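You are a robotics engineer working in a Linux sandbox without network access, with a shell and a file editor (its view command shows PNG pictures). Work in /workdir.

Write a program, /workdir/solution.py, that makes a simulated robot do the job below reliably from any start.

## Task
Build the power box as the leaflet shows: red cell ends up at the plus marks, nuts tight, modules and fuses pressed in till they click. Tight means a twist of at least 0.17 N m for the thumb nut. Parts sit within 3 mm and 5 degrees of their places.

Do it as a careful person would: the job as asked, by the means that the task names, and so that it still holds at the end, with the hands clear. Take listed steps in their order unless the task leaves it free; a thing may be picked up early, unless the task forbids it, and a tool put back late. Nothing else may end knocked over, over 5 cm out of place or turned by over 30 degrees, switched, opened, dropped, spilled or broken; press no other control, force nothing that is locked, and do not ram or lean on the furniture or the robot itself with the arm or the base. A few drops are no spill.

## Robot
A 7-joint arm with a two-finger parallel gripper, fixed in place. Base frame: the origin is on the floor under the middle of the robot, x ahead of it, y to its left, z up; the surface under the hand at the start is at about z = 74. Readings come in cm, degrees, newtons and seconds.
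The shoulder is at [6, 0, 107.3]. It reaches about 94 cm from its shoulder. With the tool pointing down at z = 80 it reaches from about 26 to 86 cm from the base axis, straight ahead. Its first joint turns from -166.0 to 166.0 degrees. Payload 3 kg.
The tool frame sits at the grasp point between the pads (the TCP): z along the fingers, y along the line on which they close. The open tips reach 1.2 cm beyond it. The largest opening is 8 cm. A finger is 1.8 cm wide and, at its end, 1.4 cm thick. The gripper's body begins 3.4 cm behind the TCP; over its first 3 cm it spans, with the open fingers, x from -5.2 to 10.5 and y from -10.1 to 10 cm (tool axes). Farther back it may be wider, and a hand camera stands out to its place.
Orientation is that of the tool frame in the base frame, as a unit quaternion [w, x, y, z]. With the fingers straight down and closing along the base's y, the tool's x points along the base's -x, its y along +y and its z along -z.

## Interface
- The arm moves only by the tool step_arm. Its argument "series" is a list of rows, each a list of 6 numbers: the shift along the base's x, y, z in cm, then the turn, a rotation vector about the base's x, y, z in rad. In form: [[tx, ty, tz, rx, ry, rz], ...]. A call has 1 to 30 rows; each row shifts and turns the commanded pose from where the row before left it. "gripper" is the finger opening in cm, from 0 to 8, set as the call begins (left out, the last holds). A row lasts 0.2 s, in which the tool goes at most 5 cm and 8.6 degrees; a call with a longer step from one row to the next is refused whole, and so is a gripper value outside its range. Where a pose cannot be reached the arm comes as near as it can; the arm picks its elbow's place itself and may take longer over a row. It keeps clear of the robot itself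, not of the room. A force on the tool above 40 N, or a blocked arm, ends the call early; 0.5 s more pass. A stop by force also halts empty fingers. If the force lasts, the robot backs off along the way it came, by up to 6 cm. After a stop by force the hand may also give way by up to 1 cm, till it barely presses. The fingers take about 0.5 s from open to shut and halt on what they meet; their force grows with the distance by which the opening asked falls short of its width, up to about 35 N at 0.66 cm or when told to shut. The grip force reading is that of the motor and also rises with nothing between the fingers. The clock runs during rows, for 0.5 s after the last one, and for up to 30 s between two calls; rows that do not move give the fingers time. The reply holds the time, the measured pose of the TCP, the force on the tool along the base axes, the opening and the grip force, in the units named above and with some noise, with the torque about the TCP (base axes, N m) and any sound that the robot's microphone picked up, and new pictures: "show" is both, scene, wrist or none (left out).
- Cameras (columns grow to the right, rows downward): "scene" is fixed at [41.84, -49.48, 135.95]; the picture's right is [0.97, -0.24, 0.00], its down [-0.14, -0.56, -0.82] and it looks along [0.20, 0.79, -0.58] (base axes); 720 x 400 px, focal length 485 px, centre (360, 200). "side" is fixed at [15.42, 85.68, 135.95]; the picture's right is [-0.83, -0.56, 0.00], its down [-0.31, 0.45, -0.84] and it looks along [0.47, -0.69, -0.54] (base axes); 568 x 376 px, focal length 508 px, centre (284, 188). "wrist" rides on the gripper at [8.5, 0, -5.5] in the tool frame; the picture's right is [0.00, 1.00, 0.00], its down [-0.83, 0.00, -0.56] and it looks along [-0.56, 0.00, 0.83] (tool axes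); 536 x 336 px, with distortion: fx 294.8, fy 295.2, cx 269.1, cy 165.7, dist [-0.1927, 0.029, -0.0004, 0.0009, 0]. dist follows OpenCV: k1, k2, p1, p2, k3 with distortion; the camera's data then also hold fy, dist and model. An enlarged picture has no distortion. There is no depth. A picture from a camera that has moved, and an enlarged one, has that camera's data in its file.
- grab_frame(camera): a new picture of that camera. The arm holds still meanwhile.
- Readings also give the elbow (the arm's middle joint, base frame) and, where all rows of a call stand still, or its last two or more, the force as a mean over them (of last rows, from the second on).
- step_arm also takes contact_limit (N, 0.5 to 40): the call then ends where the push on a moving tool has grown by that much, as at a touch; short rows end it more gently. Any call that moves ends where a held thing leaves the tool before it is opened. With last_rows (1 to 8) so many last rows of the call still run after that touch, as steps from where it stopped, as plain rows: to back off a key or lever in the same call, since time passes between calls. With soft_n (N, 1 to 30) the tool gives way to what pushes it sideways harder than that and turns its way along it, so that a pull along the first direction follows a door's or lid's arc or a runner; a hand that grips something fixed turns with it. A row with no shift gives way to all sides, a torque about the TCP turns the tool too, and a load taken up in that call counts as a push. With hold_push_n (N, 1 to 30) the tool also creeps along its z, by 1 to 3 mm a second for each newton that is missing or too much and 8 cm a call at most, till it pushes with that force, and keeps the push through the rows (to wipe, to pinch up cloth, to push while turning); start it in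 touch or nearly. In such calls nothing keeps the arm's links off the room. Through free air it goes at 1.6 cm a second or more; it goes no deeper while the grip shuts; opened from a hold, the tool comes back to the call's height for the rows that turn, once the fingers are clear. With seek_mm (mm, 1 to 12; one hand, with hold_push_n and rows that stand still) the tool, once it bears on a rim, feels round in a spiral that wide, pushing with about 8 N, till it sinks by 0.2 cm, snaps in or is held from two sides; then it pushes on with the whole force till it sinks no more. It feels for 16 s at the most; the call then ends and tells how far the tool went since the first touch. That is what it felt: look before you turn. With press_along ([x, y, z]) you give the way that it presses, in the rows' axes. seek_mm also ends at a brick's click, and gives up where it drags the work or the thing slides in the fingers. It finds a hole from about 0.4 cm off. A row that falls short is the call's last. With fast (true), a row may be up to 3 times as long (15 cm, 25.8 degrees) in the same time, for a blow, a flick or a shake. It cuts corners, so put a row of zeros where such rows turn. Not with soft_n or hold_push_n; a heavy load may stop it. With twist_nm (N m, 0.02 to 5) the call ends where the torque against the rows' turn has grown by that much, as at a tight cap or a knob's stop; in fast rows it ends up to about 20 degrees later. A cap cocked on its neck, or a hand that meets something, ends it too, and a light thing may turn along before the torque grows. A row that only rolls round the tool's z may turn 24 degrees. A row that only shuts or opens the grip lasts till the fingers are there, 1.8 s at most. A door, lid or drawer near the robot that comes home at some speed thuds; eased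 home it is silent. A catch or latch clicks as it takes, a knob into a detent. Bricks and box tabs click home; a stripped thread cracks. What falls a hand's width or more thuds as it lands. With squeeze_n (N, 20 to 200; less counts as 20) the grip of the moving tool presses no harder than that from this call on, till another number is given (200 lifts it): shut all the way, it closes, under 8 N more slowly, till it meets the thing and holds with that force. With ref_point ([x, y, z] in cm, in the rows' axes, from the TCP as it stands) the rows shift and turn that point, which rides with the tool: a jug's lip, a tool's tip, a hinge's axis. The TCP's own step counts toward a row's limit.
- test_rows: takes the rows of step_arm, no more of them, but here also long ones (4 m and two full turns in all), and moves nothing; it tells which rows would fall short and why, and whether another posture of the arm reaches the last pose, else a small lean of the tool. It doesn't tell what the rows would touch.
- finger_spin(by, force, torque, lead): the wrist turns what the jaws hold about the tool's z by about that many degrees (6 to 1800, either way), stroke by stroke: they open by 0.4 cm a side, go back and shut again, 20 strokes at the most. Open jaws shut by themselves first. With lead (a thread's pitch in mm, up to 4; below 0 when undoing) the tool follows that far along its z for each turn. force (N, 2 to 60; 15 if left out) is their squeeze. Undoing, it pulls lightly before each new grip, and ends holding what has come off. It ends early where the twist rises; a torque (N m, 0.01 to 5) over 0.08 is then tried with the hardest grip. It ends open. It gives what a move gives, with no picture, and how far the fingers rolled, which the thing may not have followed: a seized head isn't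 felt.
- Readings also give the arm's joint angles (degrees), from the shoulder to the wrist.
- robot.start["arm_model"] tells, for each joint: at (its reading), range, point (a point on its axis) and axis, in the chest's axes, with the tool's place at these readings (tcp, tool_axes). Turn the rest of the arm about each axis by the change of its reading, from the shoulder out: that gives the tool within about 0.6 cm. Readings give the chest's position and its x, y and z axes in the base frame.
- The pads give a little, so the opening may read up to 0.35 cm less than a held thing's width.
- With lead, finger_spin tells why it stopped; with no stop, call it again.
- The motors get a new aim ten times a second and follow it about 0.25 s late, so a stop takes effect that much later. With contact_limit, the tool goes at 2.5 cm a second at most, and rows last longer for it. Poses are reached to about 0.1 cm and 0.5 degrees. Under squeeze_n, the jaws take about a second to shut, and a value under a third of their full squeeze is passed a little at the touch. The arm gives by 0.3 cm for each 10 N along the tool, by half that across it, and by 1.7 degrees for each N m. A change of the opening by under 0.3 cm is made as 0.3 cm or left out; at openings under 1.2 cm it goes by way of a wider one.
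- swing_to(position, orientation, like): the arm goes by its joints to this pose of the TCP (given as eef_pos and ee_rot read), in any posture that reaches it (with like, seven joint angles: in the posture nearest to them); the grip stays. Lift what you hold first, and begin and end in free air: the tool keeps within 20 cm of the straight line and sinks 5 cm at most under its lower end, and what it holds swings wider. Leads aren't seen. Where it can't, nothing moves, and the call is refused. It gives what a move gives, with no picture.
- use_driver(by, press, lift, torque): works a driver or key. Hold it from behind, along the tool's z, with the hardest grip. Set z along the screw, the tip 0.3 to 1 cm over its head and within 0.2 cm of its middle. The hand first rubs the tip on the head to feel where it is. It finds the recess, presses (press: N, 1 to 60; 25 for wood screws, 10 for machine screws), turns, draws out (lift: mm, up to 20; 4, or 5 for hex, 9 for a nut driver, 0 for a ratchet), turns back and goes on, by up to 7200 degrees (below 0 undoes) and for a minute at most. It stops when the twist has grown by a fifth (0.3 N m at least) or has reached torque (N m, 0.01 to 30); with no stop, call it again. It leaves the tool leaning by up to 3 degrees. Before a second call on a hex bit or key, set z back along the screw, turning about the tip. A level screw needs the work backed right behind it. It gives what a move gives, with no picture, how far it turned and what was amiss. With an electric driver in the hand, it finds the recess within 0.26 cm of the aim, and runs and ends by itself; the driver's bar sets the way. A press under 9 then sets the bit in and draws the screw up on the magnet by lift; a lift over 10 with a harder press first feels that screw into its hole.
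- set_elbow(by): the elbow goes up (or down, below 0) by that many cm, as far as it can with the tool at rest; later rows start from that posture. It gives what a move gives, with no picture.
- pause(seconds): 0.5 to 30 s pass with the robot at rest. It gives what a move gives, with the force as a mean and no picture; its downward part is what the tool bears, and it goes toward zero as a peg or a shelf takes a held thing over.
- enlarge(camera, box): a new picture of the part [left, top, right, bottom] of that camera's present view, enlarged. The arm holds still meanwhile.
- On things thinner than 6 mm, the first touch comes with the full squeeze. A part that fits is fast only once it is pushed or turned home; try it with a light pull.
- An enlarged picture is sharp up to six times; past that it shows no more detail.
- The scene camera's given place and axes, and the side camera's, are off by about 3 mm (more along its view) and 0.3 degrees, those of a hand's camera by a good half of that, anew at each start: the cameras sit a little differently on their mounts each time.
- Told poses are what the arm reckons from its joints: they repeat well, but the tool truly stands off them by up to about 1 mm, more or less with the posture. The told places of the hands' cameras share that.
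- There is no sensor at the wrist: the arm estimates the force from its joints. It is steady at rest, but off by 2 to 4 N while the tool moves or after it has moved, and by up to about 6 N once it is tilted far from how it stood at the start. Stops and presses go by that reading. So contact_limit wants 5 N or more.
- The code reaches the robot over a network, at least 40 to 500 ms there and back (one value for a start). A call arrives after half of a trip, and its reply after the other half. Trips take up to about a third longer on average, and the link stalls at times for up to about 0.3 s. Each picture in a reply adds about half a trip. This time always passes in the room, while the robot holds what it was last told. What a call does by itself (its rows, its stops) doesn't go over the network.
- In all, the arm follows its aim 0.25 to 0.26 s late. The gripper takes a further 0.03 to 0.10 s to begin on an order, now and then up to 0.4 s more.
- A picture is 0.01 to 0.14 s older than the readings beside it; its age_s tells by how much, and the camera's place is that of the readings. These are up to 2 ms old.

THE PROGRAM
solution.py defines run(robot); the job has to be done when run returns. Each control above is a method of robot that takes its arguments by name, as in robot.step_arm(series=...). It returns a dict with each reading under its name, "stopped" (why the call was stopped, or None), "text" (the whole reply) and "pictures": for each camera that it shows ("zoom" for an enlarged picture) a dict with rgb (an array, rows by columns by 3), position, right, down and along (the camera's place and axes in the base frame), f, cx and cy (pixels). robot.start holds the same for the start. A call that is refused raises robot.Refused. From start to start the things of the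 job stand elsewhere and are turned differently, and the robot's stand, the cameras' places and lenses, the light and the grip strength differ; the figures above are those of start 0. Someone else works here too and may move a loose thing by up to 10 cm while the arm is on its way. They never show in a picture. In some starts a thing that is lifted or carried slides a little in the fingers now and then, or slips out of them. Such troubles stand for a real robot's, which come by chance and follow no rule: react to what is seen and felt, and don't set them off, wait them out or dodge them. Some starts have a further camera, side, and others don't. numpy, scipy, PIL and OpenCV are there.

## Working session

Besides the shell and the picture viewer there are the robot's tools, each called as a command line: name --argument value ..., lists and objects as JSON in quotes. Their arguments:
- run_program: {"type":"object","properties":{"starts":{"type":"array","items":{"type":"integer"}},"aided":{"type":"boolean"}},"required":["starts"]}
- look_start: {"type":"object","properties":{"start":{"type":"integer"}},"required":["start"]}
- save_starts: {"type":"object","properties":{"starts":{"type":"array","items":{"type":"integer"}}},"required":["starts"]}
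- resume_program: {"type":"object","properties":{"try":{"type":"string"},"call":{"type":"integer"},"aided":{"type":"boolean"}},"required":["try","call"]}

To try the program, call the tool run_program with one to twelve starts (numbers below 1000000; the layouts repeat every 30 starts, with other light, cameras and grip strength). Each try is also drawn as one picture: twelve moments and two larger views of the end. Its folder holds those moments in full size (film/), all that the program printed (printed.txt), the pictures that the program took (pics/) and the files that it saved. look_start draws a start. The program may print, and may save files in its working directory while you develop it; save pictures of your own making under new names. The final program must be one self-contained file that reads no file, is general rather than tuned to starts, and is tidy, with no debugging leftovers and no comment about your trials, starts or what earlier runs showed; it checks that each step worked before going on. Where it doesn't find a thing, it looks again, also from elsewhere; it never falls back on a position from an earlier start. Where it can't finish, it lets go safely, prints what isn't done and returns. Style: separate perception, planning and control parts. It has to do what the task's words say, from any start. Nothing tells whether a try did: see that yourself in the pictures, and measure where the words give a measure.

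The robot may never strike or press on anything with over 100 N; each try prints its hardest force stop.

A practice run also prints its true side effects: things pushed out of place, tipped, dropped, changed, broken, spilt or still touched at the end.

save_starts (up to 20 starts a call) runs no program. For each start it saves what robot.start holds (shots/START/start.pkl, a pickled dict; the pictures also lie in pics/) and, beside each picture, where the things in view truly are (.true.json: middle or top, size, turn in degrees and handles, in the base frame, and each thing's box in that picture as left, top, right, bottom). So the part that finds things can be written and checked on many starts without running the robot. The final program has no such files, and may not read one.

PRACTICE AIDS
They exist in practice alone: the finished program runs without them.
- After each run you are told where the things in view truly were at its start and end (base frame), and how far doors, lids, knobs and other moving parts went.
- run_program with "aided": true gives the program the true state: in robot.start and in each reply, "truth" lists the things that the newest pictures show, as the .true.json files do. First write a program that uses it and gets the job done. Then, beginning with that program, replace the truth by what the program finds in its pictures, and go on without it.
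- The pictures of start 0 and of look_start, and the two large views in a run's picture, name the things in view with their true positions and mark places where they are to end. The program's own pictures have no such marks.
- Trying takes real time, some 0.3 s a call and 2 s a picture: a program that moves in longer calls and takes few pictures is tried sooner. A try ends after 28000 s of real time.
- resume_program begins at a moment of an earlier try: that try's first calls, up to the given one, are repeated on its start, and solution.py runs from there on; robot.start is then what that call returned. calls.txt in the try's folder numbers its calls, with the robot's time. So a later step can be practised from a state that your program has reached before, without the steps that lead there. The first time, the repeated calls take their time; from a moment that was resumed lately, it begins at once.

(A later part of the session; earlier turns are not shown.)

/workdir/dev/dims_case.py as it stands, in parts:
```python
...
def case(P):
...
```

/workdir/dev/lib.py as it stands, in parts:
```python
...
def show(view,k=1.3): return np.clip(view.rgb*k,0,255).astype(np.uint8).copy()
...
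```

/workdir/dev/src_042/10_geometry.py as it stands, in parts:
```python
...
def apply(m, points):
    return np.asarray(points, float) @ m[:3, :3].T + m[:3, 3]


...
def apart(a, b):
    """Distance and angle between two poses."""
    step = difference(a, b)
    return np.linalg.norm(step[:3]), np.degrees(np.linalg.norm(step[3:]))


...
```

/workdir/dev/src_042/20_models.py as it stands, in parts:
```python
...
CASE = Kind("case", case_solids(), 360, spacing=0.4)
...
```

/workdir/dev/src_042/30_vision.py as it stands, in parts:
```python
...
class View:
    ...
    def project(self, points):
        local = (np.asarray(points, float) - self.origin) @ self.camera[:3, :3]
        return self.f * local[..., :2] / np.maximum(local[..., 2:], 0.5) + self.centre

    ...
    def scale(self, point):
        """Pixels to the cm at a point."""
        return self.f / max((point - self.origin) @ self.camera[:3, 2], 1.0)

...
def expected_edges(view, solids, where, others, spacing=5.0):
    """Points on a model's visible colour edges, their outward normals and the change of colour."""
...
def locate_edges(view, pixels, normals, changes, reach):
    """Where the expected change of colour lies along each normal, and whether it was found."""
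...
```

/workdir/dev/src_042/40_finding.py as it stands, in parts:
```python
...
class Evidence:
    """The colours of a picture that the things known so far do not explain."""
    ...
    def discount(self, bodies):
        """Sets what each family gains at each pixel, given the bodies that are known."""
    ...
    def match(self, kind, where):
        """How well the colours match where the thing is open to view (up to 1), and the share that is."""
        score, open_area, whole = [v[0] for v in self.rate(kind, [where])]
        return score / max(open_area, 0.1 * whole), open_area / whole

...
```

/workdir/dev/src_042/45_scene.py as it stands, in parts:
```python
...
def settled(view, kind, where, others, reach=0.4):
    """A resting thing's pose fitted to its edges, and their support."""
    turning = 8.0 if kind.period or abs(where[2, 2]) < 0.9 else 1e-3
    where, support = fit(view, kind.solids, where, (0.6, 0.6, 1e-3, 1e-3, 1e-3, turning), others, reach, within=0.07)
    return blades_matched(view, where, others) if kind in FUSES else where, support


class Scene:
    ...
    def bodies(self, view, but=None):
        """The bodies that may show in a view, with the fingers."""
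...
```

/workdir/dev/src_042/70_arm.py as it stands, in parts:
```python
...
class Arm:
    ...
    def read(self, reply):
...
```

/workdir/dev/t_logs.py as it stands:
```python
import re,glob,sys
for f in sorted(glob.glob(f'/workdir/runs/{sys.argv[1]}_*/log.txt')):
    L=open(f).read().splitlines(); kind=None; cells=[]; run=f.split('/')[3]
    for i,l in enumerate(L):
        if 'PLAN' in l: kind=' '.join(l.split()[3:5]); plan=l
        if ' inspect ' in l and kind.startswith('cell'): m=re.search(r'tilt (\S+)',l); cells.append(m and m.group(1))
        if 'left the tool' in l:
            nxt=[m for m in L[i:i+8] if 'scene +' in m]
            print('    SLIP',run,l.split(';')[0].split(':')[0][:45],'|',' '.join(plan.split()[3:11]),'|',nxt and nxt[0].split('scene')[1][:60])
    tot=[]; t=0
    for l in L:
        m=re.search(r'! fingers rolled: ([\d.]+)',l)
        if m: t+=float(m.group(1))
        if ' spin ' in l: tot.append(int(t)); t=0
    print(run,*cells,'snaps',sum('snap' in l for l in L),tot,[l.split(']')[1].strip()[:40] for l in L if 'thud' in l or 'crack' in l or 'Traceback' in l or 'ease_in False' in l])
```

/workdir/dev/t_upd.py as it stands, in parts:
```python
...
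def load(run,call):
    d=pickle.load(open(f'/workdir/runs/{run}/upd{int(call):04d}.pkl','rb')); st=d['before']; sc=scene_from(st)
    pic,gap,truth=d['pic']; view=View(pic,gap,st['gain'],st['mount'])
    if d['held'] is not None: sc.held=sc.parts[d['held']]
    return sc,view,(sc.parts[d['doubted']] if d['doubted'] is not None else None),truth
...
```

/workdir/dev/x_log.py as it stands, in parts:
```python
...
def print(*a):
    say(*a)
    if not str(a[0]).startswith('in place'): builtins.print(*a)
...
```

run_program --starts '[104,180,212,244,275,307,338,369,400,431,462,493]' --aided true

```text
start 104: the program ran to its end; ended at 1152 s after 470 calls; force stops 1, the hardest at 40 N; side effects: none; picture: runs/043_start104/film.png
truly, at the start (base frame, cm): 
truly, at the end (base frame, cm): power box case middle [70.5, 5.1, 79.8], turned -89.0 degrees; battery cell middle [68.1, 13.6, 79.0], turned 10.0 degrees; battery cell middle [68.2, 8.0, 79.0], turned 170.0 degrees; battery cell middle [72.6, 13.8, 79.0], turned -117.0 degrees; battery cell middle [72.7, 8.2, 79.0], turned -16.0 degrees; copper link middle [70.4, 8.2, 83.1], turned -89.0 degrees; copper link middle [70.3, 13.7, 83.1], turned 92.0 degrees; clamp plate middle [70.3, 11.0, 84.3], turned -88.0 degrees; thumb nut middle [70.3, 13.7, 85.6], turned -98.0 degrees; thumb nut middle [70.4, 8.1, 85.6], turned 179.0 degrees; yellow fuse middle [67.0, 2.2, 78.2], turned -89.0 degrees; green fuse middle [67.1, -1.3, 78.2], turned -89.0 degrees; orange fuse middle [67.2, -4.8, 78.2], turned -89.0 degrees; usb module middle [73.6, 1.5, 77.5], turned -88.0 degrees; lamp module middle [73.7, -3.9, 77.5], turned 15.0 degrees; fuse holder middle [63.0, -18.5, 75.1], turned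 -90.0 degrees
setback: the yellow fuse is not where it was
setback: the green fuse is not where it was
the power box is built

start 180: the program ran to its end; ended at 1086 s after 414 calls; force stops 0; side effects: none; picture: runs/043_start180/film.png
truly, at the start (base frame, cm): power box case middle [65.7, 19.0, 79.8], turned -82.0 degrees; battery cell middle [62.2, 41.0, 77.5], turned 30.0 degrees; battery cell middle [70.8, 37.7, 75.6], turned -121.0 degrees; battery cell middle [66.1, 51.3, 75.6], turned -97.0 degrees; battery cell middle [73.3, 44.7, 77.5], turned 29.0 degrees; copper link middle [69.1, 56.4, 74.6], turned 90.0 degrees; copper link middle [50.7, 42.0, 74.6], turned 27.0 degrees; clamp plate middle [50.3, 11.5, 74.5], turned 15.0 degrees; thumb nut middle [50.6, 33.8, 74.8], turned 94.0 degrees; thumb nut middle [51.4, 22.8, 74.8], turned -38.0 degrees; yellow fuse middle [56.0, -5.2, 76.1], turned -103.0 degrees; green fuse middle [72.7, -8.0, 74.4], turned 147.0 degrees; orange fuse middle [65.3, -2.1, 74.4], turned -91.0 degrees; usb module middle [80.7, -4.1, 76.0], turned 99.0 degrees; lamp module middle [81.9, 8.4, 76.0], turned -37.0 degrees; fuse holder middle [56.0, -5.2, 75.1], turned -103.0 degrees
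truly, at the end (base frame, cm): power box case middle [65.6, 19.0, 79.8], turned -81.0 degrees; battery cell middle [62.0, 27.2, 79.0], turned 24.0 degrees; battery cell middle [66.5, 27.9, 79.0], turned 114.0 degrees; battery cell middle [62.9, 21.7, 79.0], turned 159.0 degrees; battery cell middle [67.5, 22.3, 79.0], turned 96.0 degrees; copper link middle [65.1, 22.0, 83.1], turned 99.0 degrees; copper link middle [64.3, 27.6, 83.1], turned 99.0 degrees; clamp plate middle [64.7, 24.7, 84.3], turned 99.0 degrees; thumb nut middle [65.1, 22.0, 85.6], turned 83.0 degrees; thumb nut middle [64.3, 27.5, 85.6], turned -176.0 degrees; yellow fuse middle [62.6, 15.7, 78.2], turned -81.0 degrees; green fuse middle [63.1, 12.3, 78.2], turned -82.0 degrees; orange fuse middle [63.6, 8.8, 78.3], turned -81.0 degrees; usb module middle [69.1, 15.8, 77.5], turned -81.0 degrees; lamp module middle [69.9, 10.5, 77.6], turned -28.0 degrees; fuse holder middle [56.0, -5.2, 75.1], turned -103.0 degrees
the power box is built

start 212: the program ran to its end; ended at 1107 s after 409 calls; force stops 1, the hardest at 40 N; side effects: none; picture: runs/043_start212/film.png
truly, at the start (base frame, cm): power box case middle [66.0, 5.5, 79.8], turned -91.0 degrees; battery cell middle [66.9, 23.2, 77.5], turned 10.0 degrees; battery cell middle [80.5, 22.3, 75.6], turned 12.0 degrees; battery cell middle [74.7, 22.1, 77.5], turned -85.0 degrees; battery cell middle [60.4, 32.7, 77.5], turned -20.0 degrees; copper link middle [47.4, 20.3, 74.6], turned -78.0 degrees; copper link middle [74.2, 38.9, 74.6], turned 164.0 degrees; clamp plate middle [47.6, 2.6, 74.5], turned -84.0 degrees; thumb nut middle [46.3, 13.8, 74.8], turned -81.0 degrees; thumb nut middle [54.2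, 10.1, 74.8], turned 79.0 degrees; yellow fuse middle [54.9, -15.9, 74.4], turned 19.0 degrees; green fuse middle [56.1, -32.9, 74.4], turned 144.0 degrees; orange fuse middle [70.2, -15.2, 74.4], turned -6.0 degrees; usb module middle [71.5, -24.0, 76.0], turned 159.0 degrees; lamp module middle [80.4, -11.9, 76.0], turned 166.0 degrees
truly, at the end (base frame, cm): power box case middle [66.0, 5.5, 79.8], turned -91.0 degrees; battery cell middle [63.8, 14.2, 79.0], turned 12.0 degrees; battery cell middle [63.7, 8.6, 79.0], turned 156.0 degrees; battery cell middle [68.4, 14.1, 79.0], turned -85.0 degrees; battery cell middle [68.4, 8.5, 79.0], turned -35.0 degrees; copper link middle [66.2, 14.1, 83.1], turned -90.0 degrees; copper link middle [66.1, 8.6, 83.1], turned 90.0 degrees; clamp plate middle [66.1, 11.3, 84.3], turned -91.0 degrees; thumb nut middle [66.1, 8.5, 85.6], turned 175.0 degrees; thumb nut middle [66.1, 14.1, 85.6], turned 47.0 degrees; yellow fuse middle [62.5, 2.8, 78.2], turned -91.0 degrees; green fuse middle [62.4, -0.7, 78.3], turned 89.0 degrees; orange fuse middle [62.4, -4.2, 78.2], turned -90.0 degrees; usb module middle [69.0, 1.8, 77.5], turned -90.0 degrees; lamp module middle [68.9, -3.6, 77.5], turned 165.0 degrees; fuse holder middle [63.0, -18.5, 75.1], turned -90.0 degrees
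the power box is built

start 244: the program ran to its end; ended at 1075 s after 434 calls; force stops 0; side effects: none; picture: runs/043_start244/film.png
truly, at the start (base frame, cm): power box case middle [66.8, 14.9, 79.8], turned -88.0 degrees; battery cell middle [71.8, 31.7, 77.5], turned 7.0 degrees; battery cell middle [81.9, 31.6, 75.6], turned 149.0 degrees; battery cell middle [57.5, 34.7, 75.6], turned 20.0 degrees; battery cell middle [58.8, 44.0, 77.5], turned -3.0 degrees; copper link middle [50.3, 27.0, 74.6], turned 97.0 degrees; copper link middle [79.3, 20.2, 74.6], turned 73.0 degrees; clamp plate middle [51.9, 0.0, 74.5], turned 8.0 degrees; thumb nut middle [52.9, 8.1, 74.8], turned 13.0 degrees; thumb nut middle [51.0, 18.7, 74.8], turned -66.0 degrees; yellow fuse middle [73.7, -11.2, 74.4], turned 162.0 degrees; green fuse middle [57.6, -18.4, 74.4], turned -85.0 degrees; orange fuse middle [71.0, -2.8, 74.4], turned 158.0 degrees; usb module middle [83.0, -11.3, 76.0], turned -123.0 degrees; lamp module middle [76.8, -4.8, 76.0], turned 175.0 degrees
truly, at the end (base frame, cm): power box case middle [66.8, 14.9, 79.8], turned -87.0 degrees; battery cell middle [64.2, 23.3, 79.0], turned 37.0 degrees; battery cell middle [64.4, 17.8, 79.0], turned 104.0 degrees; battery cell middle [68.8, 23.6, 79.0], turned -178.0 degrees; battery cell middle [69.0, 18.0, 79.0], turned -32.0 degrees; copper link middle [66.7, 17.8, 83.1], turned 93.0 degrees; copper link middle [66.3, 23.4, 83.1], turned 93.0 degrees; clamp plate middle [66.5, 20.6, 84.3], turned 93.0 degrees; thumb nut middle [66.4, 23.5, 85.6], turned -111.0 degrees; thumb nut middle [66.7, 17.9, 85.6], turned -70.0 degrees; yellow fuse middle [63.4, 11.9, 78.2], turned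 -88.0 degrees; green fuse middle [63.6, 8.4, 78.2], turned -87.0 degrees; orange fuse middle [63.8, 4.9, 78.2], turned 92.0 degrees; usb module middle [70.0, 11.3, 77.5], turned -88.0 degrees; lamp module middle [70.2, 5.9, 77.5], turned 177.0 degrees; fuse holder middle [63.0, -8.5, 75.1], turned -90.0 degrees
the power box is built

start 275: the program ran to its end; ended at 1107 s after 452 calls; force stops 0; side effects: none; picture: runs/043_start275/film.png
truly, at the start (base frame, cm): power box case middle [66.9, 19.3, 79.8], turned -92.0 degrees; battery cell middle [69.2, 39.5, 77.5], turned -15.0 degrees; battery cell middle [81.5, 24.5, 75.6], turned -166.0 degrees; battery cell middle [49.8, 39.9, 75.6], turned 157.0 degrees; battery cell middle [82.2, 46.3, 77.5], turned -3.0 degrees; copper link middle [51.9, 17.7, 74.6], turned -82.0 degrees; copper link middle [57.7, 42.7, 74.6], turned -4.0 degrees; clamp plate middle [50.9, 6.4, 74.5], turned 11.0 degrees; thumb nut middle [55.6, 32.2, 74.8], turned -93.0 degrees; thumb nut middle [49.7, 30.0, 74.8], turned -95.0 degrees; yellow fuse middle [60.3, -6.5, 76.1], turned -71.0 degrees; green fuse middle [79.7, -8.3, 74.4], turned 131.0 degrees; orange fuse middle [64.2, 2.7, 74.4], turned 171.0 degrees; usb module middle [72.3, -16.3, 76.0], turned -59.0 degrees; lamp module middle [73.9, 2.5, 76.0], turned -154.0 degrees
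truly, at the end (base frame, cm): power box case middle [66.9, 19.3, 79.8], turned -92.0 degrees; battery cell middle [64.9, 27.9, 79.0], turned -17.0 degrees; battery cell middle [69.5, 27.7, 79.0], turned 174.0 degrees; battery cell middle [64.8, 22.4, 79.0], turned 73.0 degrees; battery cell middle [69.2, 22.2, 79.0], turned -36.0 degrees; copper link middle [67.2, 27.9, 83.1], turned -92.0 degrees; copper link middle [67.0, 22.3, 83.1], turned -92.0 degrees; clamp plate middle [67.1, 25.1, 84.3], turned 88.0 degrees; thumb nut middle [67.2, 27.9, 85.6], turned 135.0 degrees; thumb nut middle [67.0, 22.3, 85.6], turned -98.0 degrees; yellow fuse middle [63.3, 16.6, 78.2], turned -92.0 degrees; green fuse middle [63.1, 13.1, 78.2], turned -92.0 degrees; orange fuse middle [63.0, 9.6, 78.2], turned -92.0 degrees; usb module middle [69.7, 15.5, 77.5], turned -93.0 degrees; lamp module middle [69.5, 10.1, 77.5], turned -141.0 degrees; fuse holder middle [60.3, -6.5, 75.1], turned -71.0 degrees
the power box is built

start 307: the program ran to its end; ended at 1091 s after 412 calls; force stops 1, the hardest at 44 N; side effects: none; picture: runs/043_start307/film.png
truly, at the start (base frame, cm): power box case middle [69.3, 18.1, 79.8], turned -74.0 degrees; battery cell middle [65.1, 42.6, 77.5], turned 19.0 degrees; battery cell middle [78.4, 39.1, 75.6], turned -96.0 degrees; battery cell middle [64.6, 52.0, 75.6], turned -80.0 degrees; battery cell middle [70.9, 38.9, 77.5], turned 29.0 degrees; copper link middle [74.8, 47.3, 74.6], turned -143.0 degrees; copper link middle [45.7, 34.5, 74.6], turned 175.0 degrees; clamp plate middle [48.5, 13.2, 74.5], turned 108.0 degrees; thumb nut middle [53.3, 37.4, 74.8], turned -1.0 degrees; thumb nut middle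 [51.0, 32.0, 74.8], turned 90.0 degrees; yellow fuse middle [69.8, -5.8, 76.1], turned -100.0 degrees; green fuse middle [56.5, -10.4, 74.4], turned -34.0 degrees; orange fuse middle [57.0, -1.6, 74.4], turned -155.0 degrees; usb module middle [78.7, -11.0, 76.0], turned -1.0 degrees; lamp module middle [76.8, -3.0, 76.0], turned -83.0 degrees; fuse holder middle [69.8, -5.8, 75.1], turned -100.0 degrees
truly, at the end (base frame, cm): power box case middle [69.3, 18.1, 79.8], turned -74.0 degrees; battery cell middle [70.6, 21.7, 79.0], turned 5.0 degrees; battery cell middle [69.2, 27.0, 79.0], turned 97.0 degrees; battery cell middle [66.2, 20.4, 79.0], turned -59.0 degrees; battery cell middle [64.7, 25.7, 79.0], turned 14.0 degrees; copper link middle [68.4, 21.0, 83.1], turned -73.0 degrees; copper link middle [66.9, 26.3, 83.1], turned 106.0 degrees; clamp plate middle [67.7, 23.6, 84.3], turned 107.0 degrees; thumb nut middle [68.5, 21.0, 85.6], turned -3.0 degrees; thumb nut middle [66.9, 26.4, 85.6], turned -35.0 degrees; yellow fuse middle [66.7, 14.5, 78.2], turned -74.0 degrees; green fuse middle [67.7, 11.1, 78.2], turned -74.0 degrees; orange fuse middle [68.6, 7.7, 78.2], turned -74.0 degrees; usb module middle [73.2, 15.4, 77.6], turned -74.0 degrees; lamp module middle [74.7, 10.2, 77.5], turned -68.0 degrees; fuse holder middle [69.7, -5.8, 75.1], turned -101.0 degrees
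setback: the orange fuse is not where it was
the power box is built

start 338: the program ran to its end; ended at 1710 s after 1098 calls; force stops 0; side effects: none; picture: runs/043_start338/film.png
truly, at the start (base frame, cm): power box case middle [76.4, 8.2, 79.8], turned -90.0 degrees; battery cell middle [65.3, 17.2, 77.5], turned -23.0 degrees; battery cell middle [79.4, 27.0, 75.6], turned -113.0 degrees; battery cell middle [59.7, 37.4, 75.6], turned 162.0 degrees; battery cell middle [70.3, 38.2, 77.5], turned -14.0 degrees; copper link middle [61.8, -1.1, 74.6], turned 151.0 degrees; copper link middle [53.3, 20.7, 74.6], turned 73.0 degrees; clamp plate middle [58.4, 10.9, 74.5], turned -101.0 degrees; thumb nut middle [44.1, 25.1, 74.8], turned -129.0 degrees; thumb nut middle [49.0, 2.7, 74.8], turned 42.0 degrees; yellow fuse middle [45.1, -7.2, 74.4], turned 123.0 degrees; green fuse middle [79.6, -11.1, 74.4], turned -178.0 degrees; orange fuse middle [53.7, -6.8, 74.4], turned -10.0 degrees; usb module middle [85.2, -16.7, 76.0], turned 93.0 degrees; lamp module middle [72.5, -12.3, 76.0], turned -169.0 degrees
truly, at the end (base frame, cm): power box case middle [76.4, 8.2, 79.8], turned -90.0 degrees; battery cell middle [74.1, 16.8, 79.0], turned -23.0 degrees; battery cell middle [78.7, 16.8, 79.0], turned 86.0 degrees; battery cell middle [74.2, 11.2, 79.0], turned 77.0 degrees; battery cell middle [78.6, 11.3, 79.0], turned -29.0 degrees; copper link middle [76.4, -0.4, 79.1], turned 89.0 degrees; copper link middle [76.4, -0.6, 80.4], turned 89.0 degrees; clamp plate middle [58.4, 10.9, 74.5], turned -101.0 degrees; thumb nut middle [44.1, 25.1, 74.8], turned -129.0 degrees; thumb nut middle [49.0, 2.7, 74.8], turned 42.0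 degrees; yellow fuse middle [45.1, -7.2, 74.4], turned 123.0 degrees; green fuse middle [79.6, -11.1, 74.4], turned -178.0 degrees; orange fuse middle [53.7, -6.8, 74.4], turned -10.0 degrees; usb module middle [85.2, -16.7, 76.0], turned 93.0 degrees; lamp module middle [72.5, -12.3, 76.0], turned -169.0 degrees; fuse holder middle [63.0, -13.5, 75.1], turned -90.0 degrees
setback: a copper link is not in its place
setback: a copper link is not in its place
setback: a part is nowhere to be seen
setback: a part is nowhere to be seen
setback: a part is nowhere to be seen
setback: a part is nowhere to be seen
setback: a part is nowhere to be seen
setback: a part is nowhere to be seen
setback: a part is nowhere to be seen
setback: a part is nowhere to be seen
setback: a part is nowhere to be seen
setback: a part is nowhere to be seen
setback: a part is nowhere to be seen
setback: a part is nowhere to be seen
setback: a part is nowhere to be seen
setback: a part is nowhere to be seen
setback: a part is nowhere to be seen
setback: a part is nowhere to be seen
setback: a part is nowhere to be seen
setback: a part is nowhere to be seen
setback: a part is nowhere to be seen
setback: a part is nowhere to be seen
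setback: a part is nowhere to be seen
setback: a part is nowhere to be seen
setback: a part is nowhere to be seen
setback: a part is nowhere to be seen
stopping: gave up on a copper link
not done: a copper link, a copper link, the clamp plate, a thumb nut, a thumb nut, the usb module, the lamp module, the yellow fuse, the green fuse, the orange fuse

start 369: the program ran to its end; ended at 1240 s after 411 calls; force stops 0; side effects: none; picture: runs/043_start369/film.png
truly, at the start (base frame, cm): 
truly, at the end (base frame, cm): power box case middle [66.6, 15.2, 79.8], turned -129.0 degrees; battery cell middle [70.1, 23.4, 79.0], turned -5.0 degrees; battery cell middle [73.7, 20.5, 79.0], turned -101.0 degrees; battery cell middle [66.7, 19.0, 79.0], turned 115.0 degrees; battery cell middle [70.2, 16.1, 79.0], turned -33.0 degrees; copper link middle [72.0, 21.9, 83.1], turned 50.0 degrees; copper link middle [68.4, 17.6, 83.1], turned 51.0 degrees; clamp plate middle [70.2, 19.7, 84.3], turned -129.0 degrees; thumb nut middle [68.4, 17.6, 85.6], turned -109.0 degrees; thumb nut middle [71.9, 21.9, 85.6], turned -91.0 degrees; yellow fuse middle [62.1, 15.2, 78.3], turned 51.0 degrees; green fuse middle [59.9, 12.5, 78.2], turned -129.0 degrees; orange fuse middle [57.7, 9.8, 78.2], turned 53.0 degrees; usb module middle [66.6, 10.5, 77.5], turned -129.0 degrees; lamp module middle [63.2, 6.2, 77.5], turned 19.0 degrees; fuse holder middle [63.0, -8.5, 75.1], turned -90.0 degrees
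the power box is built

start 400: the program ran to its end; ended at 1293 s after 467 calls; force stops 1, the hardest at 40 N; side effects: none; picture: runs/043_start400/film.png
truly, at the start (base frame, cm): power box case middle [74.6, 10.9, 79.8], turned -92.0 degrees; battery cell middle [61.8, 26.7, 77.5], turned 6.0 degrees; battery cell middle [83.3, 32.8, 75.6], turned -13.0 degrees; battery cell middle [67.2, 42.3, 75.6], turned -46.0 degrees; battery cell middle [68.4, 32.8, 77.5], turned 22.0 degrees; copper link middle [47.3, 25.7, 74.6], turned -89.0 degrees; copper link middle [59.3, 31.1, 74.6], turned -89.0 degrees; clamp plate middle [59.9, 11.8, 74.5], turned -80.0 degrees; thumb nut middle [50.5, 20.6, 74.8], turned -72.0 degrees; thumb nut middle [51.3, 1.7, 74.8], turned -26.0 degrees; yellow fuse middle [56.0, -12.2, 76.1], turned -56.0 degrees; green fuse middle [80.4, -13.8, 74.4], turned -130.0 degrees; orange fuse middle [75.5, -6.6, 74.4], turned -64.0 degrees; usb module middle [83.1, -22.1, 76.0], turned -81.0 degrees; lamp module middle [81.3, -5.6, 76.0], turned 15.0 degrees; fuse holder middle [56.0, -12.2, 75.1], turned -56.0 degrees
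truly, at the end (base frame, cm): power box case middle [74.6, 11.0, 79.8], turned -92.0 degrees; battery cell middle [72.6, 19.7, 79.0], turned 6.0 degrees; battery cell middle [77.1, 19.6, 79.0], turned -134.0 degrees; battery cell middle [72.4, 14.1, 79.0], turned 87.0 degrees; battery cell middle [77.0, 14.0, 79.0], turned 5.0 degrees; copper link middle [74.6, 14.0, 83.1], turned -93.0 degrees; copper link middle [74.8, 19.6, 83.1], turned -91.0 degrees; clamp plate middle [74.7, 16.8, 84.3], turned -91.0 degrees; thumb nut middle [74.7, 14.0, 85.6], turned -176.0 degrees; thumb nut middle [74.9, 19.6, 85.6], turned -36.0 degrees; yellow fuse middle [71.0, 8.3, 78.2], turned -92.0 degrees; green fuse middle [70.9, 4.8, 78.2], turned -92.0 degrees; orange fuse middle [70.8, 1.3, 78.2], turned -92.0 degrees; usb module middle [77.5, 7.2, 77.5], turned -93.0 degrees; lamp module middle [77.3, 1.8, 77.5], turned 12.0 degrees; fuse holder middle [56.0, -12.2, 75.1], turned -56.0 degrees
setback: the thumb nut is not where it was
the power box is built

start 431: the program ran to its end; ended at 1212 s after 505 calls; force stops 2, the hardest at 40 N; side effects: none; picture: runs/043_start431/film.png
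truly, at the start (base frame, cm): power box case middle [68.1, -13.1, 79.8], turned -92.0 degrees; battery cell middle [66.6, 4.0, 77.5], turned -8.0 degrees; battery cell middle [79.4, -3.4, 77.5], turned -92.0 degrees; battery cell middle [60.9, 8.2, 75.6], turned 5.0 degrees; battery cell middle [74.6, 11.1, 77.5], turned 30.0 degrees; copper link middle [83.8, 4.5, 74.6], turned 107.0 degrees; copper link middle [80.6, 16.7, 74.6], turned -16.0 degrees; clamp plate middle [48.1, -14.5, 74.5], turned -5.0 degrees; thumb nut middle [57.0, -7.9, 74.8], turned 167.0 degrees; thumb nut middle [52.6, 2.6, 74.8], turned -84.0 degrees; yellow fuse middle [54.7, -38.2, 74.4], turned 91.0 degrees; green fuse middle [70.1, -45.1, 74.4], turned -68.0 degrees; orange fuse middle [49.9, -31.8, 74.4], turned 143.0 degrees; usb module middle [77.4, -39.5, 76.0], turned 3.0 degrees; lamp module middle [71.0, -31.1, 76.0], turned -153.0 degrees
truly, at the end (base frame, cm): power box case middle [68.1, -13.1, 79.8], turned -92.0 degrees; battery cell middle [66.1, -4.4, 79.0], turned -11.0 degrees; battery cell middle [70.7, -4.7, 79.0], turned -95.0 degrees; battery cell middle [66.0, -10.0, 79.0], turned -137.0 degrees; battery cell middle [70.6, -10.2, 79.0], turned 12.0 degrees; copper link middle [68.4, -4.6, 83.1], turned 88.0 degrees; copper link middle [68.2, -10.0, 83.1], turned -93.0 degrees; clamp plate middle [68.4, -7.3, 84.3], turned 89.0 degrees; thumb nut middle [68.5, -4.5, 85.6], turned 38.0 degrees; thumb nut middle [68.2, -10.1, 85.6], turned -89.0 degrees; yellow fuse middle [64.5, -15.8, 78.2], turned -93.0 degrees; green fuse middle [64.4, -19.3, 78.2], turned -92.0 degrees; orange fuse middle [64.2, -22.8, 78.2], turned -92.0 degrees; usb module middle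 [71.0, -16.9, 77.5], turned -94.0 degrees; lamp module middle [70.7, -22.3, 77.5], turned -139.0 degrees; fuse holder middle [63.0, -38.5, 75.1], turned -90.0 degrees
setback: the copper link slipped out of the fingers
setback: the copper link slipped out of the fingers
setback: the orange fuse slipped out of the fingers
setback: the green fuse slipped out of the fingers
the power box is built

start 462: the program ran to its end; ended at 1124 s after 419 calls; force stops 0; side effects: none; picture: runs/043_start462/film.png
truly, at the start (base frame, cm): power box case middle [69.8, 5.8, 79.8], turned -171.0 degrees; battery cell middle [70.1, 26.2, 77.5], turned -29.0 degrees; battery cell middle [77.6, 30.8, 75.6], turned -173.0 degrees; battery cell middle [58.9, 45.2, 75.6], turned -40.0 degrees; battery cell middle [72.8, 39.1, 77.5], turned -22.0 degrees; copper link middle [59.7, 32.6, 74.6], turned 58.0 degrees; copper link middle [42.9, 18.3, 74.6], turned -93.0 degrees; clamp plate middle [48.8, -9.1, 74.5], turned -25.0 degrees; thumb nut middle [65.4, 19.2, 74.8], turned 176.0 degrees; thumb nut middle [46.9, -0.3, 74.8], turned -39.0 degrees; yellow fuse middle [73.0, -19.0, 74.4], turned 123.0 degrees; green fuse middle [53.9, -24.2, 74.4], turned 139.0 degrees; orange fuse middle [57.6, -9.4, 74.4], turned 69.0 degrees; usb module middle [81.5, -14.2, 76.0], turned -80.0 degrees; lamp module middle [70.6, -8.7, 76.0], turned 169.0 degrees; fuse holder middle [63.0, -13.5, 75.1], turned -90.0 degrees
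truly, at the end (base frame, cm): power box case middle [69.8, 5.8, 79.8], turned -171.0 degrees; battery cell middle [78.0, 9.4, 79.0], turned -51.0 degrees; battery cell middle [78.6, 4.9, 79.0], turned 99.0 degrees; battery cell middle [72.5, 8.6, 79.0], turned 82.0 degrees; battery cell middle [73.2, 4.0, 79.0], turned -43.0 degrees; copper link middle [78.3, 7.1, 83.1], turned 9.0 degrees; copper link middle [72.8, 6.3, 83.1], turned -171.0 degrees; clamp plate middle [75.5, 6.7, 84.3], turned 9.0 degrees; thumb nut middle [78.3, 7.1, 85.6], turned 44.0 degrees; thumb nut middle [72.8, 6.3, 85.6], turned -28.0 degrees; yellow fuse middle [66.5, 8.8, 78.2], turned -171.0 degrees; green fuse middle [63.0, 8.3, 78.2], turned -171.0 degrees; orange fuse middle [59.6, 7.8, 78.2], turned -171.0 degrees; usb module middle [66.6, 2.3, 77.5], turned -171.0 degrees; lamp module middle [61.3, 1.4, 77.5], turned 178.0 degrees; fuse holder middle [63.0, -13.5, 75.1], turned -90.0 degrees
the power box is built

start 493: the program ran to its end; ended at 1268 s after 511 calls; force stops 0; side effects: none; picture: runs/043_start493/film.png
truly, at the start (base frame, cm): power box case middle [69.0, 17.7, 79.8], turned 1.0 degrees; battery cell middle [57.6, 39.5, 77.5], turned -30.0 degrees; battery cell middle [67.6, 35.2, 75.6], turned 81.0 degrees; battery cell middle [66.3, 46.4, 75.6], turned 161.0 degrees; battery cell middle [80.5, 42.0, 77.5], turned -23.0 degrees; copper link middle [40.4, 36.3, 74.6], turned -172.0 degrees; copper link middle [64.3, 54.6, 74.6], turned -151.0 degrees; clamp plate middle [72.6, -19.9, 74.5], turned -90.0 degrees; thumb nut middle [63.7, 29.4, 74.8], turned -35.0 degrees; thumb nut middle [50.4, 12.0, 74.8], turned -180.0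 degrees; yellow fuse middle [75.2, -7.0, 74.4], turned -67.0 degrees; green fuse middle [69.5, -3.7, 74.4], turned -84.0 degrees; orange fuse middle [70.9, 2.9, 74.4], turned -160.0 degrees; usb module middle [89.4, -10.0, 76.0], turned 22.0 degrees; lamp module middle [77.7, 1.2, 76.0], turned 114.0 degrees; fuse holder middle [63.0, -3.5, 75.1], turned -90.0 degrees
truly, at the end (base frame, cm): power box case middle [68.9, 17.6, 79.8], turned 1.0 degrees; battery cell middle [60.4, 15.3, 79.0], turned -44.0 degrees; battery cell middle [60.4, 19.9, 79.0], turned -3.0 degrees; battery cell middle [65.9, 15.4, 79.0], turned 91.0 degrees; battery cell middle [65.9, 20.0, 79.0], turned -113.0 degrees; copper link middle [65.9, 17.7, 83.1], turned -178.0 degrees; copper link middle [60.4, 17.5, 83.1], turned -179.0 degrees; clamp plate middle [63.2, 17.5, 84.3], turned -179.0 degrees; thumb nut middle [60.3, 17.6, 85.6], turned 142.0 degrees; thumb nut middle [65.9, 17.6, 85.6], turned -174.0 degrees; yellow fuse middle [71.8, 14.2, 78.2], turned 1.0 degrees; green fuse middle [75.3, 14.2, 78.2], turned 0.0 degrees; orange fuse middle [78.8, 14.2, 78.2], turned 1.0 degrees; usb module middle [72.6, 20.7, 77.5], turned 1.0 degrees; lamp module middle [78.0, 20.7, 77.5], turned 130.0 degrees; power box leaflet middle [96.5, 18.5, 87.3], turned -87.0 degrees
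setback: the fingers did not close on the copper link as they should
the power box is built
```

```bash
cd /workdir && python3 dev/t_logs.py '043'; grep -n -E "PLAN|scene|case |setback|in place|inspect|ease_in" runs/043_start338/log.txt | sed -n 28,90p | cut -c1-210
```

```text
043_start104 None None 180/180 0/0 snaps 5 [2183, 1, 2176, 1] []
043_start180 None 180/180 0/0 0/0 snaps 5 [2206, 11, 2129, 1] []
043_start212 180/180 0/0 180/180 0/0 snaps 5 [2199, 1, 2141, 17] []
043_start244 180/180 180/180 0/0 0/0 snaps 5 [2244, 2, 2129, 2] []
043_start275 180/180 180/180 0/0 0/0 snaps 5 [2186, 17, 2174, 2] []
043_start307 None 180/180 0/0 0/0 snaps 5 [2221, 2, 2116, 2] []
043_start338 180/180 180/180 0/0 0/0 snaps 0 [] []
043_start369 None None 180/180 0/0 snaps 5 [2156, 11, 2158, 1] []
043_start400 180/180 180/180 0/0 0/0 snaps 5 [2416, 2, 2209, 45] []
    SLIP 043_start431 [127 240s]    ! stopped in row 7 | copper link [80.5, 16.7, 74.7] HOME yaw -196>88 |  + [('copper link', [80.0, 17.0, 75.0])] - []
    SLIP 043_start431 [139 265s]    ! stopped in row 8 | copper link [80.0, 16.9, 74.7] HOME yaw -192>88 |  + [('copper link', [80.0, 17.0, 75.0])] - []
    SLIP 043_start431 [337 920s]    ! stopped in row 8 | orange fuse [46.0, -30.0, 75.8] HOME yaw -0>88 |  + [('orange fuse', [50.0, -28.0, 76.0])] - []
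    SLIP 043_start431 [459 1129s]    ! stopped in row 4 | green fuse [52.0, -39.9, 75.8] HOME yaw 74>88 |  + [('green fuse', [51.0, -41.0, 75.0])] - []
043_start431 0/0 180/180 180/180 0/0 snaps 5 [2216, 55, 2130, 2] ['! heard: thud']
043_start462 None 180/180 0/0 0/0 snaps 5 [2213, 2, 2142, 1] []
043_start493 180/180 180/180 0/0 0/0 snaps 5 [2251, 1, 2146, 1] []
57:[128 247s] PLAN cell [60.0, 40.0, 77.5] HOME yaw -15>-45 pitch -0>-0 w 3.2 open 5.2 level 19 true-est [-0.01, 0.03, -0.05] tilt 0/0 dyaw 0
62:[137 266s]    case [0.05, -0.01, 0.01] sup 0.79 true-est [-0.0, -0.01, -0.02] tilt 0/0 dyaw -0
63:[138 269s]  ease_in True calls 1 [0.0, -0.01, -0.16] [0.0, -1.0, -1.5]
64:[141 271s]    case [0.04, -0.04, -0.07] sup 0.85 true-est [-0.04, 0.02, -0.02] tilt 0/0 dyaw -0
65:[141 271s]  inspect [0.06, 0.0] sup 0.93 true-est [0.06, -0.0, -0.11] tilt 0/0 dyaw 0
66:[141 271s] in place: a cell with its red end up
67:[144 274s] PLAN copper link [61.8, -1.1, 74.7] HOME yaw -209>90 pitch -0>0 w 2.8 open 4.8 level 14 true-est [-0.03, 0.02, -0.1] tilt 0/0 dyaw -0
72:[152 294s]    case [-0.16, 0.02, 0.09] sup 0.51 true-est [-0.01, 0.01, -0.02] tilt 0/0 dyaw 180
73:[153 298s]  ease_in True calls 1 [-0.06, -0.04, -0.17] [-0.1, -1.6, -1.5]
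74:[156 300s]    case [0.05, -0.03, -0.04] sup 0.33 true-est [-0.01, 0.01, -0.02] tilt 0/0 dyaw 180
75:[159 303s]    case [0.02, -0.0, -0.08] sup 0.47 true-est [-0.03, 0.01, -0.02] tilt 0/0 dyaw -180
76:[161 307s]    case [-0.02, 0.0, 0.05] sup 0.78 true-est [-0.01, 0.01, -0.02] tilt 0/0 dyaw 180
77:[161 307s] setback: a copper link is not in its place
78:[211 394s] PLAN copper link [53.4, 20.7, 74.7] HOME yaw 73>-270 pitch -0>0 w 2.8 open 4.8 level 14 true-est [-0.08, -0.0, -0.1] tilt 0/0 dyaw -0
83:[219 411s]    case [-0.05, 0.02, 0.05] sup 0.52 true-est [0.02, -0.01, -0.02] tilt 0/0 dyaw 180
84:[220 415s]  ease_in True calls 1 [0.02, 0.05, -0.17] [-0.5, -0.7, -1.7]
85:[223 417s]    case [0.03, -0.07, -0.04] sup 0.28 true-est [0.02, -0.01, -0.02] tilt 0/0 dyaw 180
86:[226 424s]    case [0.01, 0.03, -0.05] sup 0.27 true-est [0.02, -0.01, -0.02] tilt 0/0 dyaw 180
87:[228 427s]    case [0.02, 0.01, -0.15] sup 0.72 true-est [0.0, -0.02, -0.02] tilt 0/0 dyaw 180
88:[228 427s] setback: a copper link is not in its place
89:[270 496s] setback: a part is nowhere to be seen
90:[306 551s] setback: a part is nowhere to be seen
91:[342 602s] setback: a part is nowhere to be seen
92:[378 653s] setback: a part is nowhere to be seen
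93:[414 705s] setback: a part is nowhere to be seen
94:[450 758s] setback: a part is nowhere to be seen
95:[486 813s] setback: a part is nowhere to be seen
96:[522 870s] setback: a part is nowhere to be seen
97:[558 922s] setback: a part is nowhere to be seen
98:[594 975s] setback: a part is nowhere to be seen
99:[630 1030s] setback: a part is nowhere to be seen
100:[666 1083s] setback: a part is nowhere to be seen
101:[702 1138s] setback: a part is nowhere to be seen
102:[738 1190s] setback: a part is nowhere to be seen
103:[774 1241s] setback: a part is nowhere to be seen
104:[810 1292s] setback: a part is nowhere to be seen
105:[846 1344s] setback: a part is nowhere to be seen
106:[882 1397s] setback: a part is nowhere to be seen
107:[918 1448s] setback: a part is nowhere to be seen
108:[954 1501s] setback: a part is nowhere to be seen
109:[990 1554s] setback: a part is nowhere to be seen
110:[1026 1605s] setback: a part is nowhere to be seen
111:[1062 1658s] setback: a part is nowhere to be seen
112:[1098 1710s] setback: a part is nowhere to be seen
```

```bash
cd /workdir && sed -n 44,76p runs/043_start338/log.txt | cut -c1-220; grep -n "case'" runs/043_start338/log.txt | cut -c1-160; ls runs/043_start338 | grep -E "01[345]"; python3 dev/t_upd.py 043_start338:144 043_start338:147
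```

```text
[105 209s]  hold: nominal true-est [0.02, -0.01, 0.01] tilt 0/0 dyaw 0
[105 209s]     tight [0.03, -0.01, -0.02] [0.1, -0.2, -0.0] sup 0.88 true-est [-0.01, 0.0, 0.02] tilt 0/0 dyaw 0
[105 209s]    case [-0.07, 0.06, 0.0] sup 1.0 true-est [0.03, -0.01, -0.02] tilt 0/0 dyaw -0
[106 213s]  ease_in True calls 1 [0.02, 0.01, -0.15] [0.1, -1.4, -1.4]
[109 215s]    case [-0.02, 0.01, 0.04] sup 0.77 true-est [0.05, -0.02, -0.02] tilt 0/0 dyaw -0
[109 215s]  inspect [0.03, 0.0] sup 0.98 true-est [0.1, -0.05, -0.08] tilt 0/0 dyaw 0
[109 215s] in place: a cell with its red end up
[112 218s] PLAN cell [59.7, 37.4, 75.7] stage [60.0, 40.0] yaw 72>-255 pitch 30>-60 w 3.2 open 5.2 level 5 true-est [-0.02, -0.04, -0.05] tilt 90/90 dyaw 0
[115 227s]  hover corr [0.16, 0.11] [np.float64(0.98)] true-est [0.02, 0.11, -0.05] tilt 90/90 dyaw 0
[118 232s]  gap 3.12 [2.1, -1.0, -0.8]
[120 236s]  hold: nominal true-est [-0.08, -0.01, 0.14] tilt 0/0 dyaw 0
[120 236s]     tight [-0.01, -0.01, 0.05] [-0.0, -0.3, -0.0] sup 1.0 true-est [-0.07, -0.0, 0.08] tilt 0/0 dyaw 0
[122 239s]  release: tool-goal [-0.01, -0.01, 0.02, 0.34, -0.13, -0.0] [0.7, -1.0, 1.0]
[128 247s] PLAN cell [60.0, 40.0, 77.5] HOME yaw -15>-45 pitch -0>-0 w 3.2 open 5.2 level 19 true-est [-0.01, 0.03, -0.05] tilt 0/0 dyaw 0
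[131 253s]  hover corr [0.05, 0.0] [np.float64(0.98)] true-est [0.04, 0.01, -0.05] tilt 0/0 dyaw 0
[134 258s]  gap 3.12 [0.8, -1.4, -1.4]
[137 266s]  hold: nominal true-est [0.05, -0.0, 0.1] tilt 0/0 dyaw 0
[137 266s]     tight [0.1, 0.0, -0.0] [-0.0, -0.4, -0.0] sup 0.95 true-est [-0.04, -0.0, 0.1] tilt 0/0 dyaw 0
[137 266s]    case [0.05, -0.01, 0.01] sup 0.79 true-est [-0.0, -0.01, -0.02] tilt 0/0 dyaw -0
[138 269s]  ease_in True calls 1 [0.0, -0.01, -0.16] [0.0, -1.0, -1.5]
[141 271s]    case [0.04, -0.04, -0.07] sup 0.85 true-est [-0.04, 0.02, -0.02] tilt 0/0 dyaw -0
[141 271s]  inspect [0.06, 0.0] sup 0.93 true-est [0.06, -0.0, -0.11] tilt 0/0 dyaw 0
[141 271s] in place: a cell with its red end up
[144 274s] PLAN copper link [61.8, -1.1, 74.7] HOME yaw -209>90 pitch -0>0 w 2.8 open 4.8 level 14 true-est [-0.03, 0.02, -0.1] tilt 0/0 dyaw -0
[147 285s]  hover corr [0.03, 0.06] [np.float64(1.0)] true-est [-0.01, -0.0, -0.1] tilt 0/0 dyaw -0
[150 290s]  gap 2.71 [1.0, 0.1, -0.3]
[152 294s]  hold: nominal true-est [0.01, 0.0, 0.06] tilt 0/0 dyaw -0
[152 294s]     tight [-0.0, 0.01, 0.04] [0.0, -0.1, -0.0] sup 0.69 true-est [0.02, -0.01, 0.02] tilt 0/0 dyaw -0
[152 294s]    case [-0.16, 0.02, 0.09] sup 0.51 true-est [-0.01, 0.01, -0.02] tilt 0/0 dyaw 180
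[153 298s]  ease_in True calls 1 [-0.06, -0.04, -0.17] [-0.1, -1.6, -1.5]
[156 300s]    case [0.05, -0.03, -0.04] sup 0.33 true-est [-0.01, 0.01, -0.02] tilt 0/0 dyaw 180
[159 303s]    case [0.02, -0.0, -0.08] sup 0.47 true-est [-0.03, 0.01, -0.02] tilt 0/0 dyaw -180
[161 307s]    case [-0.02, 0.0, 0.05] sup 0.78 true-est [-0.01, 0.01, -0.02] tilt 0/0 dyaw 180
1:[2 2s]  scene + [('case', [76.0, 8.0, 80.0]), ('leaflet', [96.0, 10.0, 87.0])] - []
hold0137.pkl
hold0152.pkl
state0141.pkl
upd0013.pkl
upd0015.pkl
upd0131.pkl
upd0144.pkl
upd0147.pkl
upd1014.pkl
v0013_scene.jpg
v0015_scene.jpg
v0137_hold.jpg
v0141_seated.jpg
v0152_hold.jpg
043_start338:144 doubted None
043_start338:147 doubted None
```

View /workdir/view/a.png

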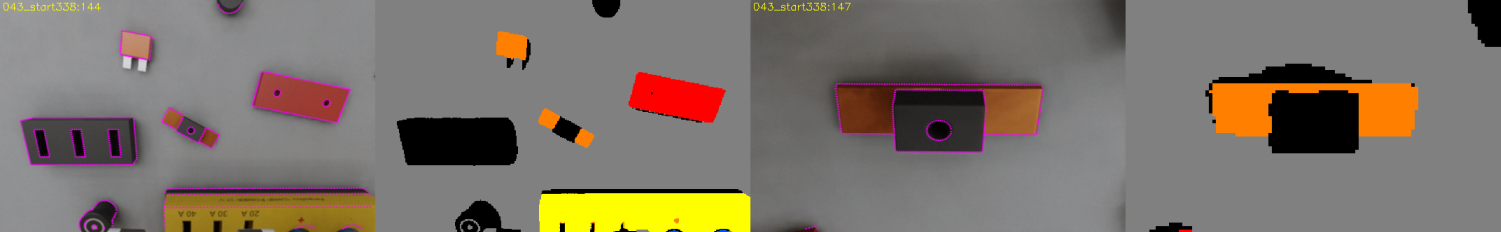

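```bash
cd /workdir && sed -n 1,40p src/20_models.py | grep -n -i -A14 "^COLOURS"; sed -n 89,100p src/20_models.py; grep -n "dull yellow" src/*.py; sed -n 1,45p src/55_room.py; cat > /tmp/t.py <<'EOF'
exec(open('/workdir/dev/lib.py').read())
exec(open('/workdir/dev/t_upd.py').read().split("if __name__")[0].split('\n',1)[1])
ims=[]
for run,call in (('043_start338',144),('039_start130',193)):
    sc,view,_,truth=load(run,call)
    ev=Evidence(view,sc.table); others=sc.bodies(view,sc.case); ev.discount(others)
    print(ev.match(CASE,sc.case.pose), sc.case.sharpness, view.scale(sc.case.middle))
    w,sup=settled(view,CASE,sc.case.pose,others); print(sup,apart(w,sc.case.pose))
    p,n,ch,_=expected_edges(view,CASE.solids,w,others); px=view.project(apply(w,p)); off,found=locate_edges(view,px,n,ch,3.0)
    im=show(view)
    for q,o,f in zip(px,off,found): cv2.circle(im,tuple(q.round().astype(int)),1,(0,255,0) if f and abs(o)<1.3 else (255,0,0) if not f else (0,0,255),-1)
    ims.append(cv2.resize(im,None,fx=1.5,fy=1.5))
Image.fromarray(np.hstack([i[:490] for i in ims])).save('/workdir/view/a.png')
EOF
python3 /tmp/t.py
```

```text
7:COLOURS = {
8-    "table": ((105, 105, 105), "grey"), "grey": ((100, 100, 100), "grey"), "white": ((165, 165, 165), "grey"),
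9-    "paper": ((165, 165, 165), None), "steel": ((100, 100, 100), "grey"), "brass": ((120, 88, 12), "yellow"),
10-    "yellow": ((185, 145, 15), "yellow"), "dull yellow": ((120, 88, 12), "yellow"),
11-    "pale yellow": ((145, 130, 80), "yellow"), "well": ((70, 48, 12), None),
12-    "red": ((160, 35, 28), "red"), "red hole": ((70, 18, 14), None),
13-    "blue": ((45, 100, 150), "blue"), "navy": ((35, 70, 145), "blue"), "green": ((25, 115, 40), "green"),
14-    "orange": ((190, 85, 12), "orange"), "copper": ((125, 52, 15), "orange"),
15-    "black": ((42, 42, 42), "dark"), "black hole": ((14, 14, 14), "dark"), "unknown": (None, None),
16-}
17-COLOUR_NAMES = list(COLOURS)
18-FAMILIES = ["dark", "red", "orange", "yellow", "green", "blue", "grey", None]
19-VIVID = 6                        # the families before this index stand out from the table
20-
21-DECK = 4.45                      # the case's top face over the table
def case_solids():
    solids = [block(span(25.0), span(14.0), (0.0, 1.2), "black"),
              block(span(24.6), span(13.6), (1.2, DECK - 0.002), "dull yellow"),
              patch((0, 0), (24.6, 13.6), DECK - 0.002, "yellow")]
    solids += [disc(1.667, DECK, "well", at=at) for at in WELLS]
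    solids += [disc(1.45, DECK, "well", at=at) for at in MODULE_HOLES.values()]
    solids += [patch(at, (1.0, 3.0), DECK, "well") for at in FUSE_SLOTS.values()]
    return solids + [drum(0.33, (DECK, POST_TOP), "unknown", at=(x, 0), sides=12) for x in POST_X]


def cell_solids():
    top = CELL_LENGTH
src/20_models.py:10:    "yellow": ((185, 145, 15), "yellow"), "dull yellow": ((120, 88, 12), "yellow"),
src/20_models.py:91:              block(span(24.6), span(13.6), (1.2, DECK - 0.002), "dull yellow"),
src/20_models.py:151:    drawings = [("dull yellow", [(7.7, 1.2), (19.8, 1.2), (19.8, 7.9), (7.7, 7.9)]),
src/20_models.py:152:                ("dull yellow", [(-5.4, 3.8), (-4.2, 6.8), (0.3, 7.1), (5.8, 5.8), (5.8, 4.5), (4.0, 1.5)]),
src/20_models.py:153:                ("dull yellow", [(-18.2, 21.1), (-16.5, 24.8), (-8.5, 22.9), (-8.5, 21.8), (-10.2, 19.3)]),
# ======================================================================================
# Planning: free space
# ======================================================================================

HAND_POINTS = surface_points(HAND, 0.7)
HAND_POINTS = HAND_POINTS[HAND_POINTS[:, 2] > -16.0]
FINGER_POINTS = surface_points(finger_solids(0.0)[2:], 0.22)
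HAND_CORNERS = np.vstack([solid.vertices for solid in HAND])
FINGER_CORNERS = np.vstack([solid.vertices for solid in finger_solids(0.0)])
BALL_POINTS = np.array([unit(v) for v in itertools.product(range(-2, 3), range(-2, 3), range(-2, 1)) if any(v)])


def finger_points(gap):
    one = FINGER_POINTS + (0.0, gap / 2, 0.0)
    return np.vstack([one, one * (1, -1, 1)])


class Room:
    """Maps of how high things stand on the table, each widened by one of the margins."""

    STEP, LOW, HIGH = 0.125, np.array([15.0, -85.0]), np.array([125.0, 95.0])
    MARGINS = (0.125, 0.25, 0.5, 1.0, 1.75)

    def __init__(self, scene, *without):
        self.table = scene.table
        self.shape = ((self.HIGH - self.LOW) / self.STEP).astype(int)
        height = np.zeros(self.shape, np.float32)
        for part in scene.parts + scene.unconfirmed:
            for solid in part.kind.body if part not in without and part is not scene.held else ():
                self.add(height, solid, part.pose)
        self.maps, done = [], 0
        for margin in self.MARGINS:
            for done in range(done + 1, round(margin / self.STEP) + 1):
                stencil = cv2.getStructuringElement(cv2.MORPH_RECT if done % 2 else cv2.MORPH_CROSS, (3, 3))
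                height = cv2.dilate(height, stencil)
            self.maps.append(height + np.float32(margin))

    def cells(self, points):
        return np.clip(((points[:, :2] - self.LOW) / self.STEP + 0.5).astype(int), 0, self.shape - 1)

    def add(self, height, solid, where):
        cells = self.cells(apply(where, solid.vertices))
        window = tuple(slice(a, b + 1) for a, b in zip(cells.min(0), cells.max(0)))
        grid = np.mgrid[window].reshape(2, -1).T * self.STEP + self.LOW
        sky = np.r_[grid.mean(0), 1e4]
(np.float64(0.9529522519174095), np.float64(0.40363091791193606)) 5.827551201146026 12.493988794916959
0.5 (np.float64(0.10175921823167174), np.float64(0.19477149473445127))
(np.float64(1.0), np.float64(0.2833014133408777)) 9.679102733834943 27.49936462639675
0.3711340206185567 (np.float64(0.08906390442740979), np.float64(1.2421969252892926))
```

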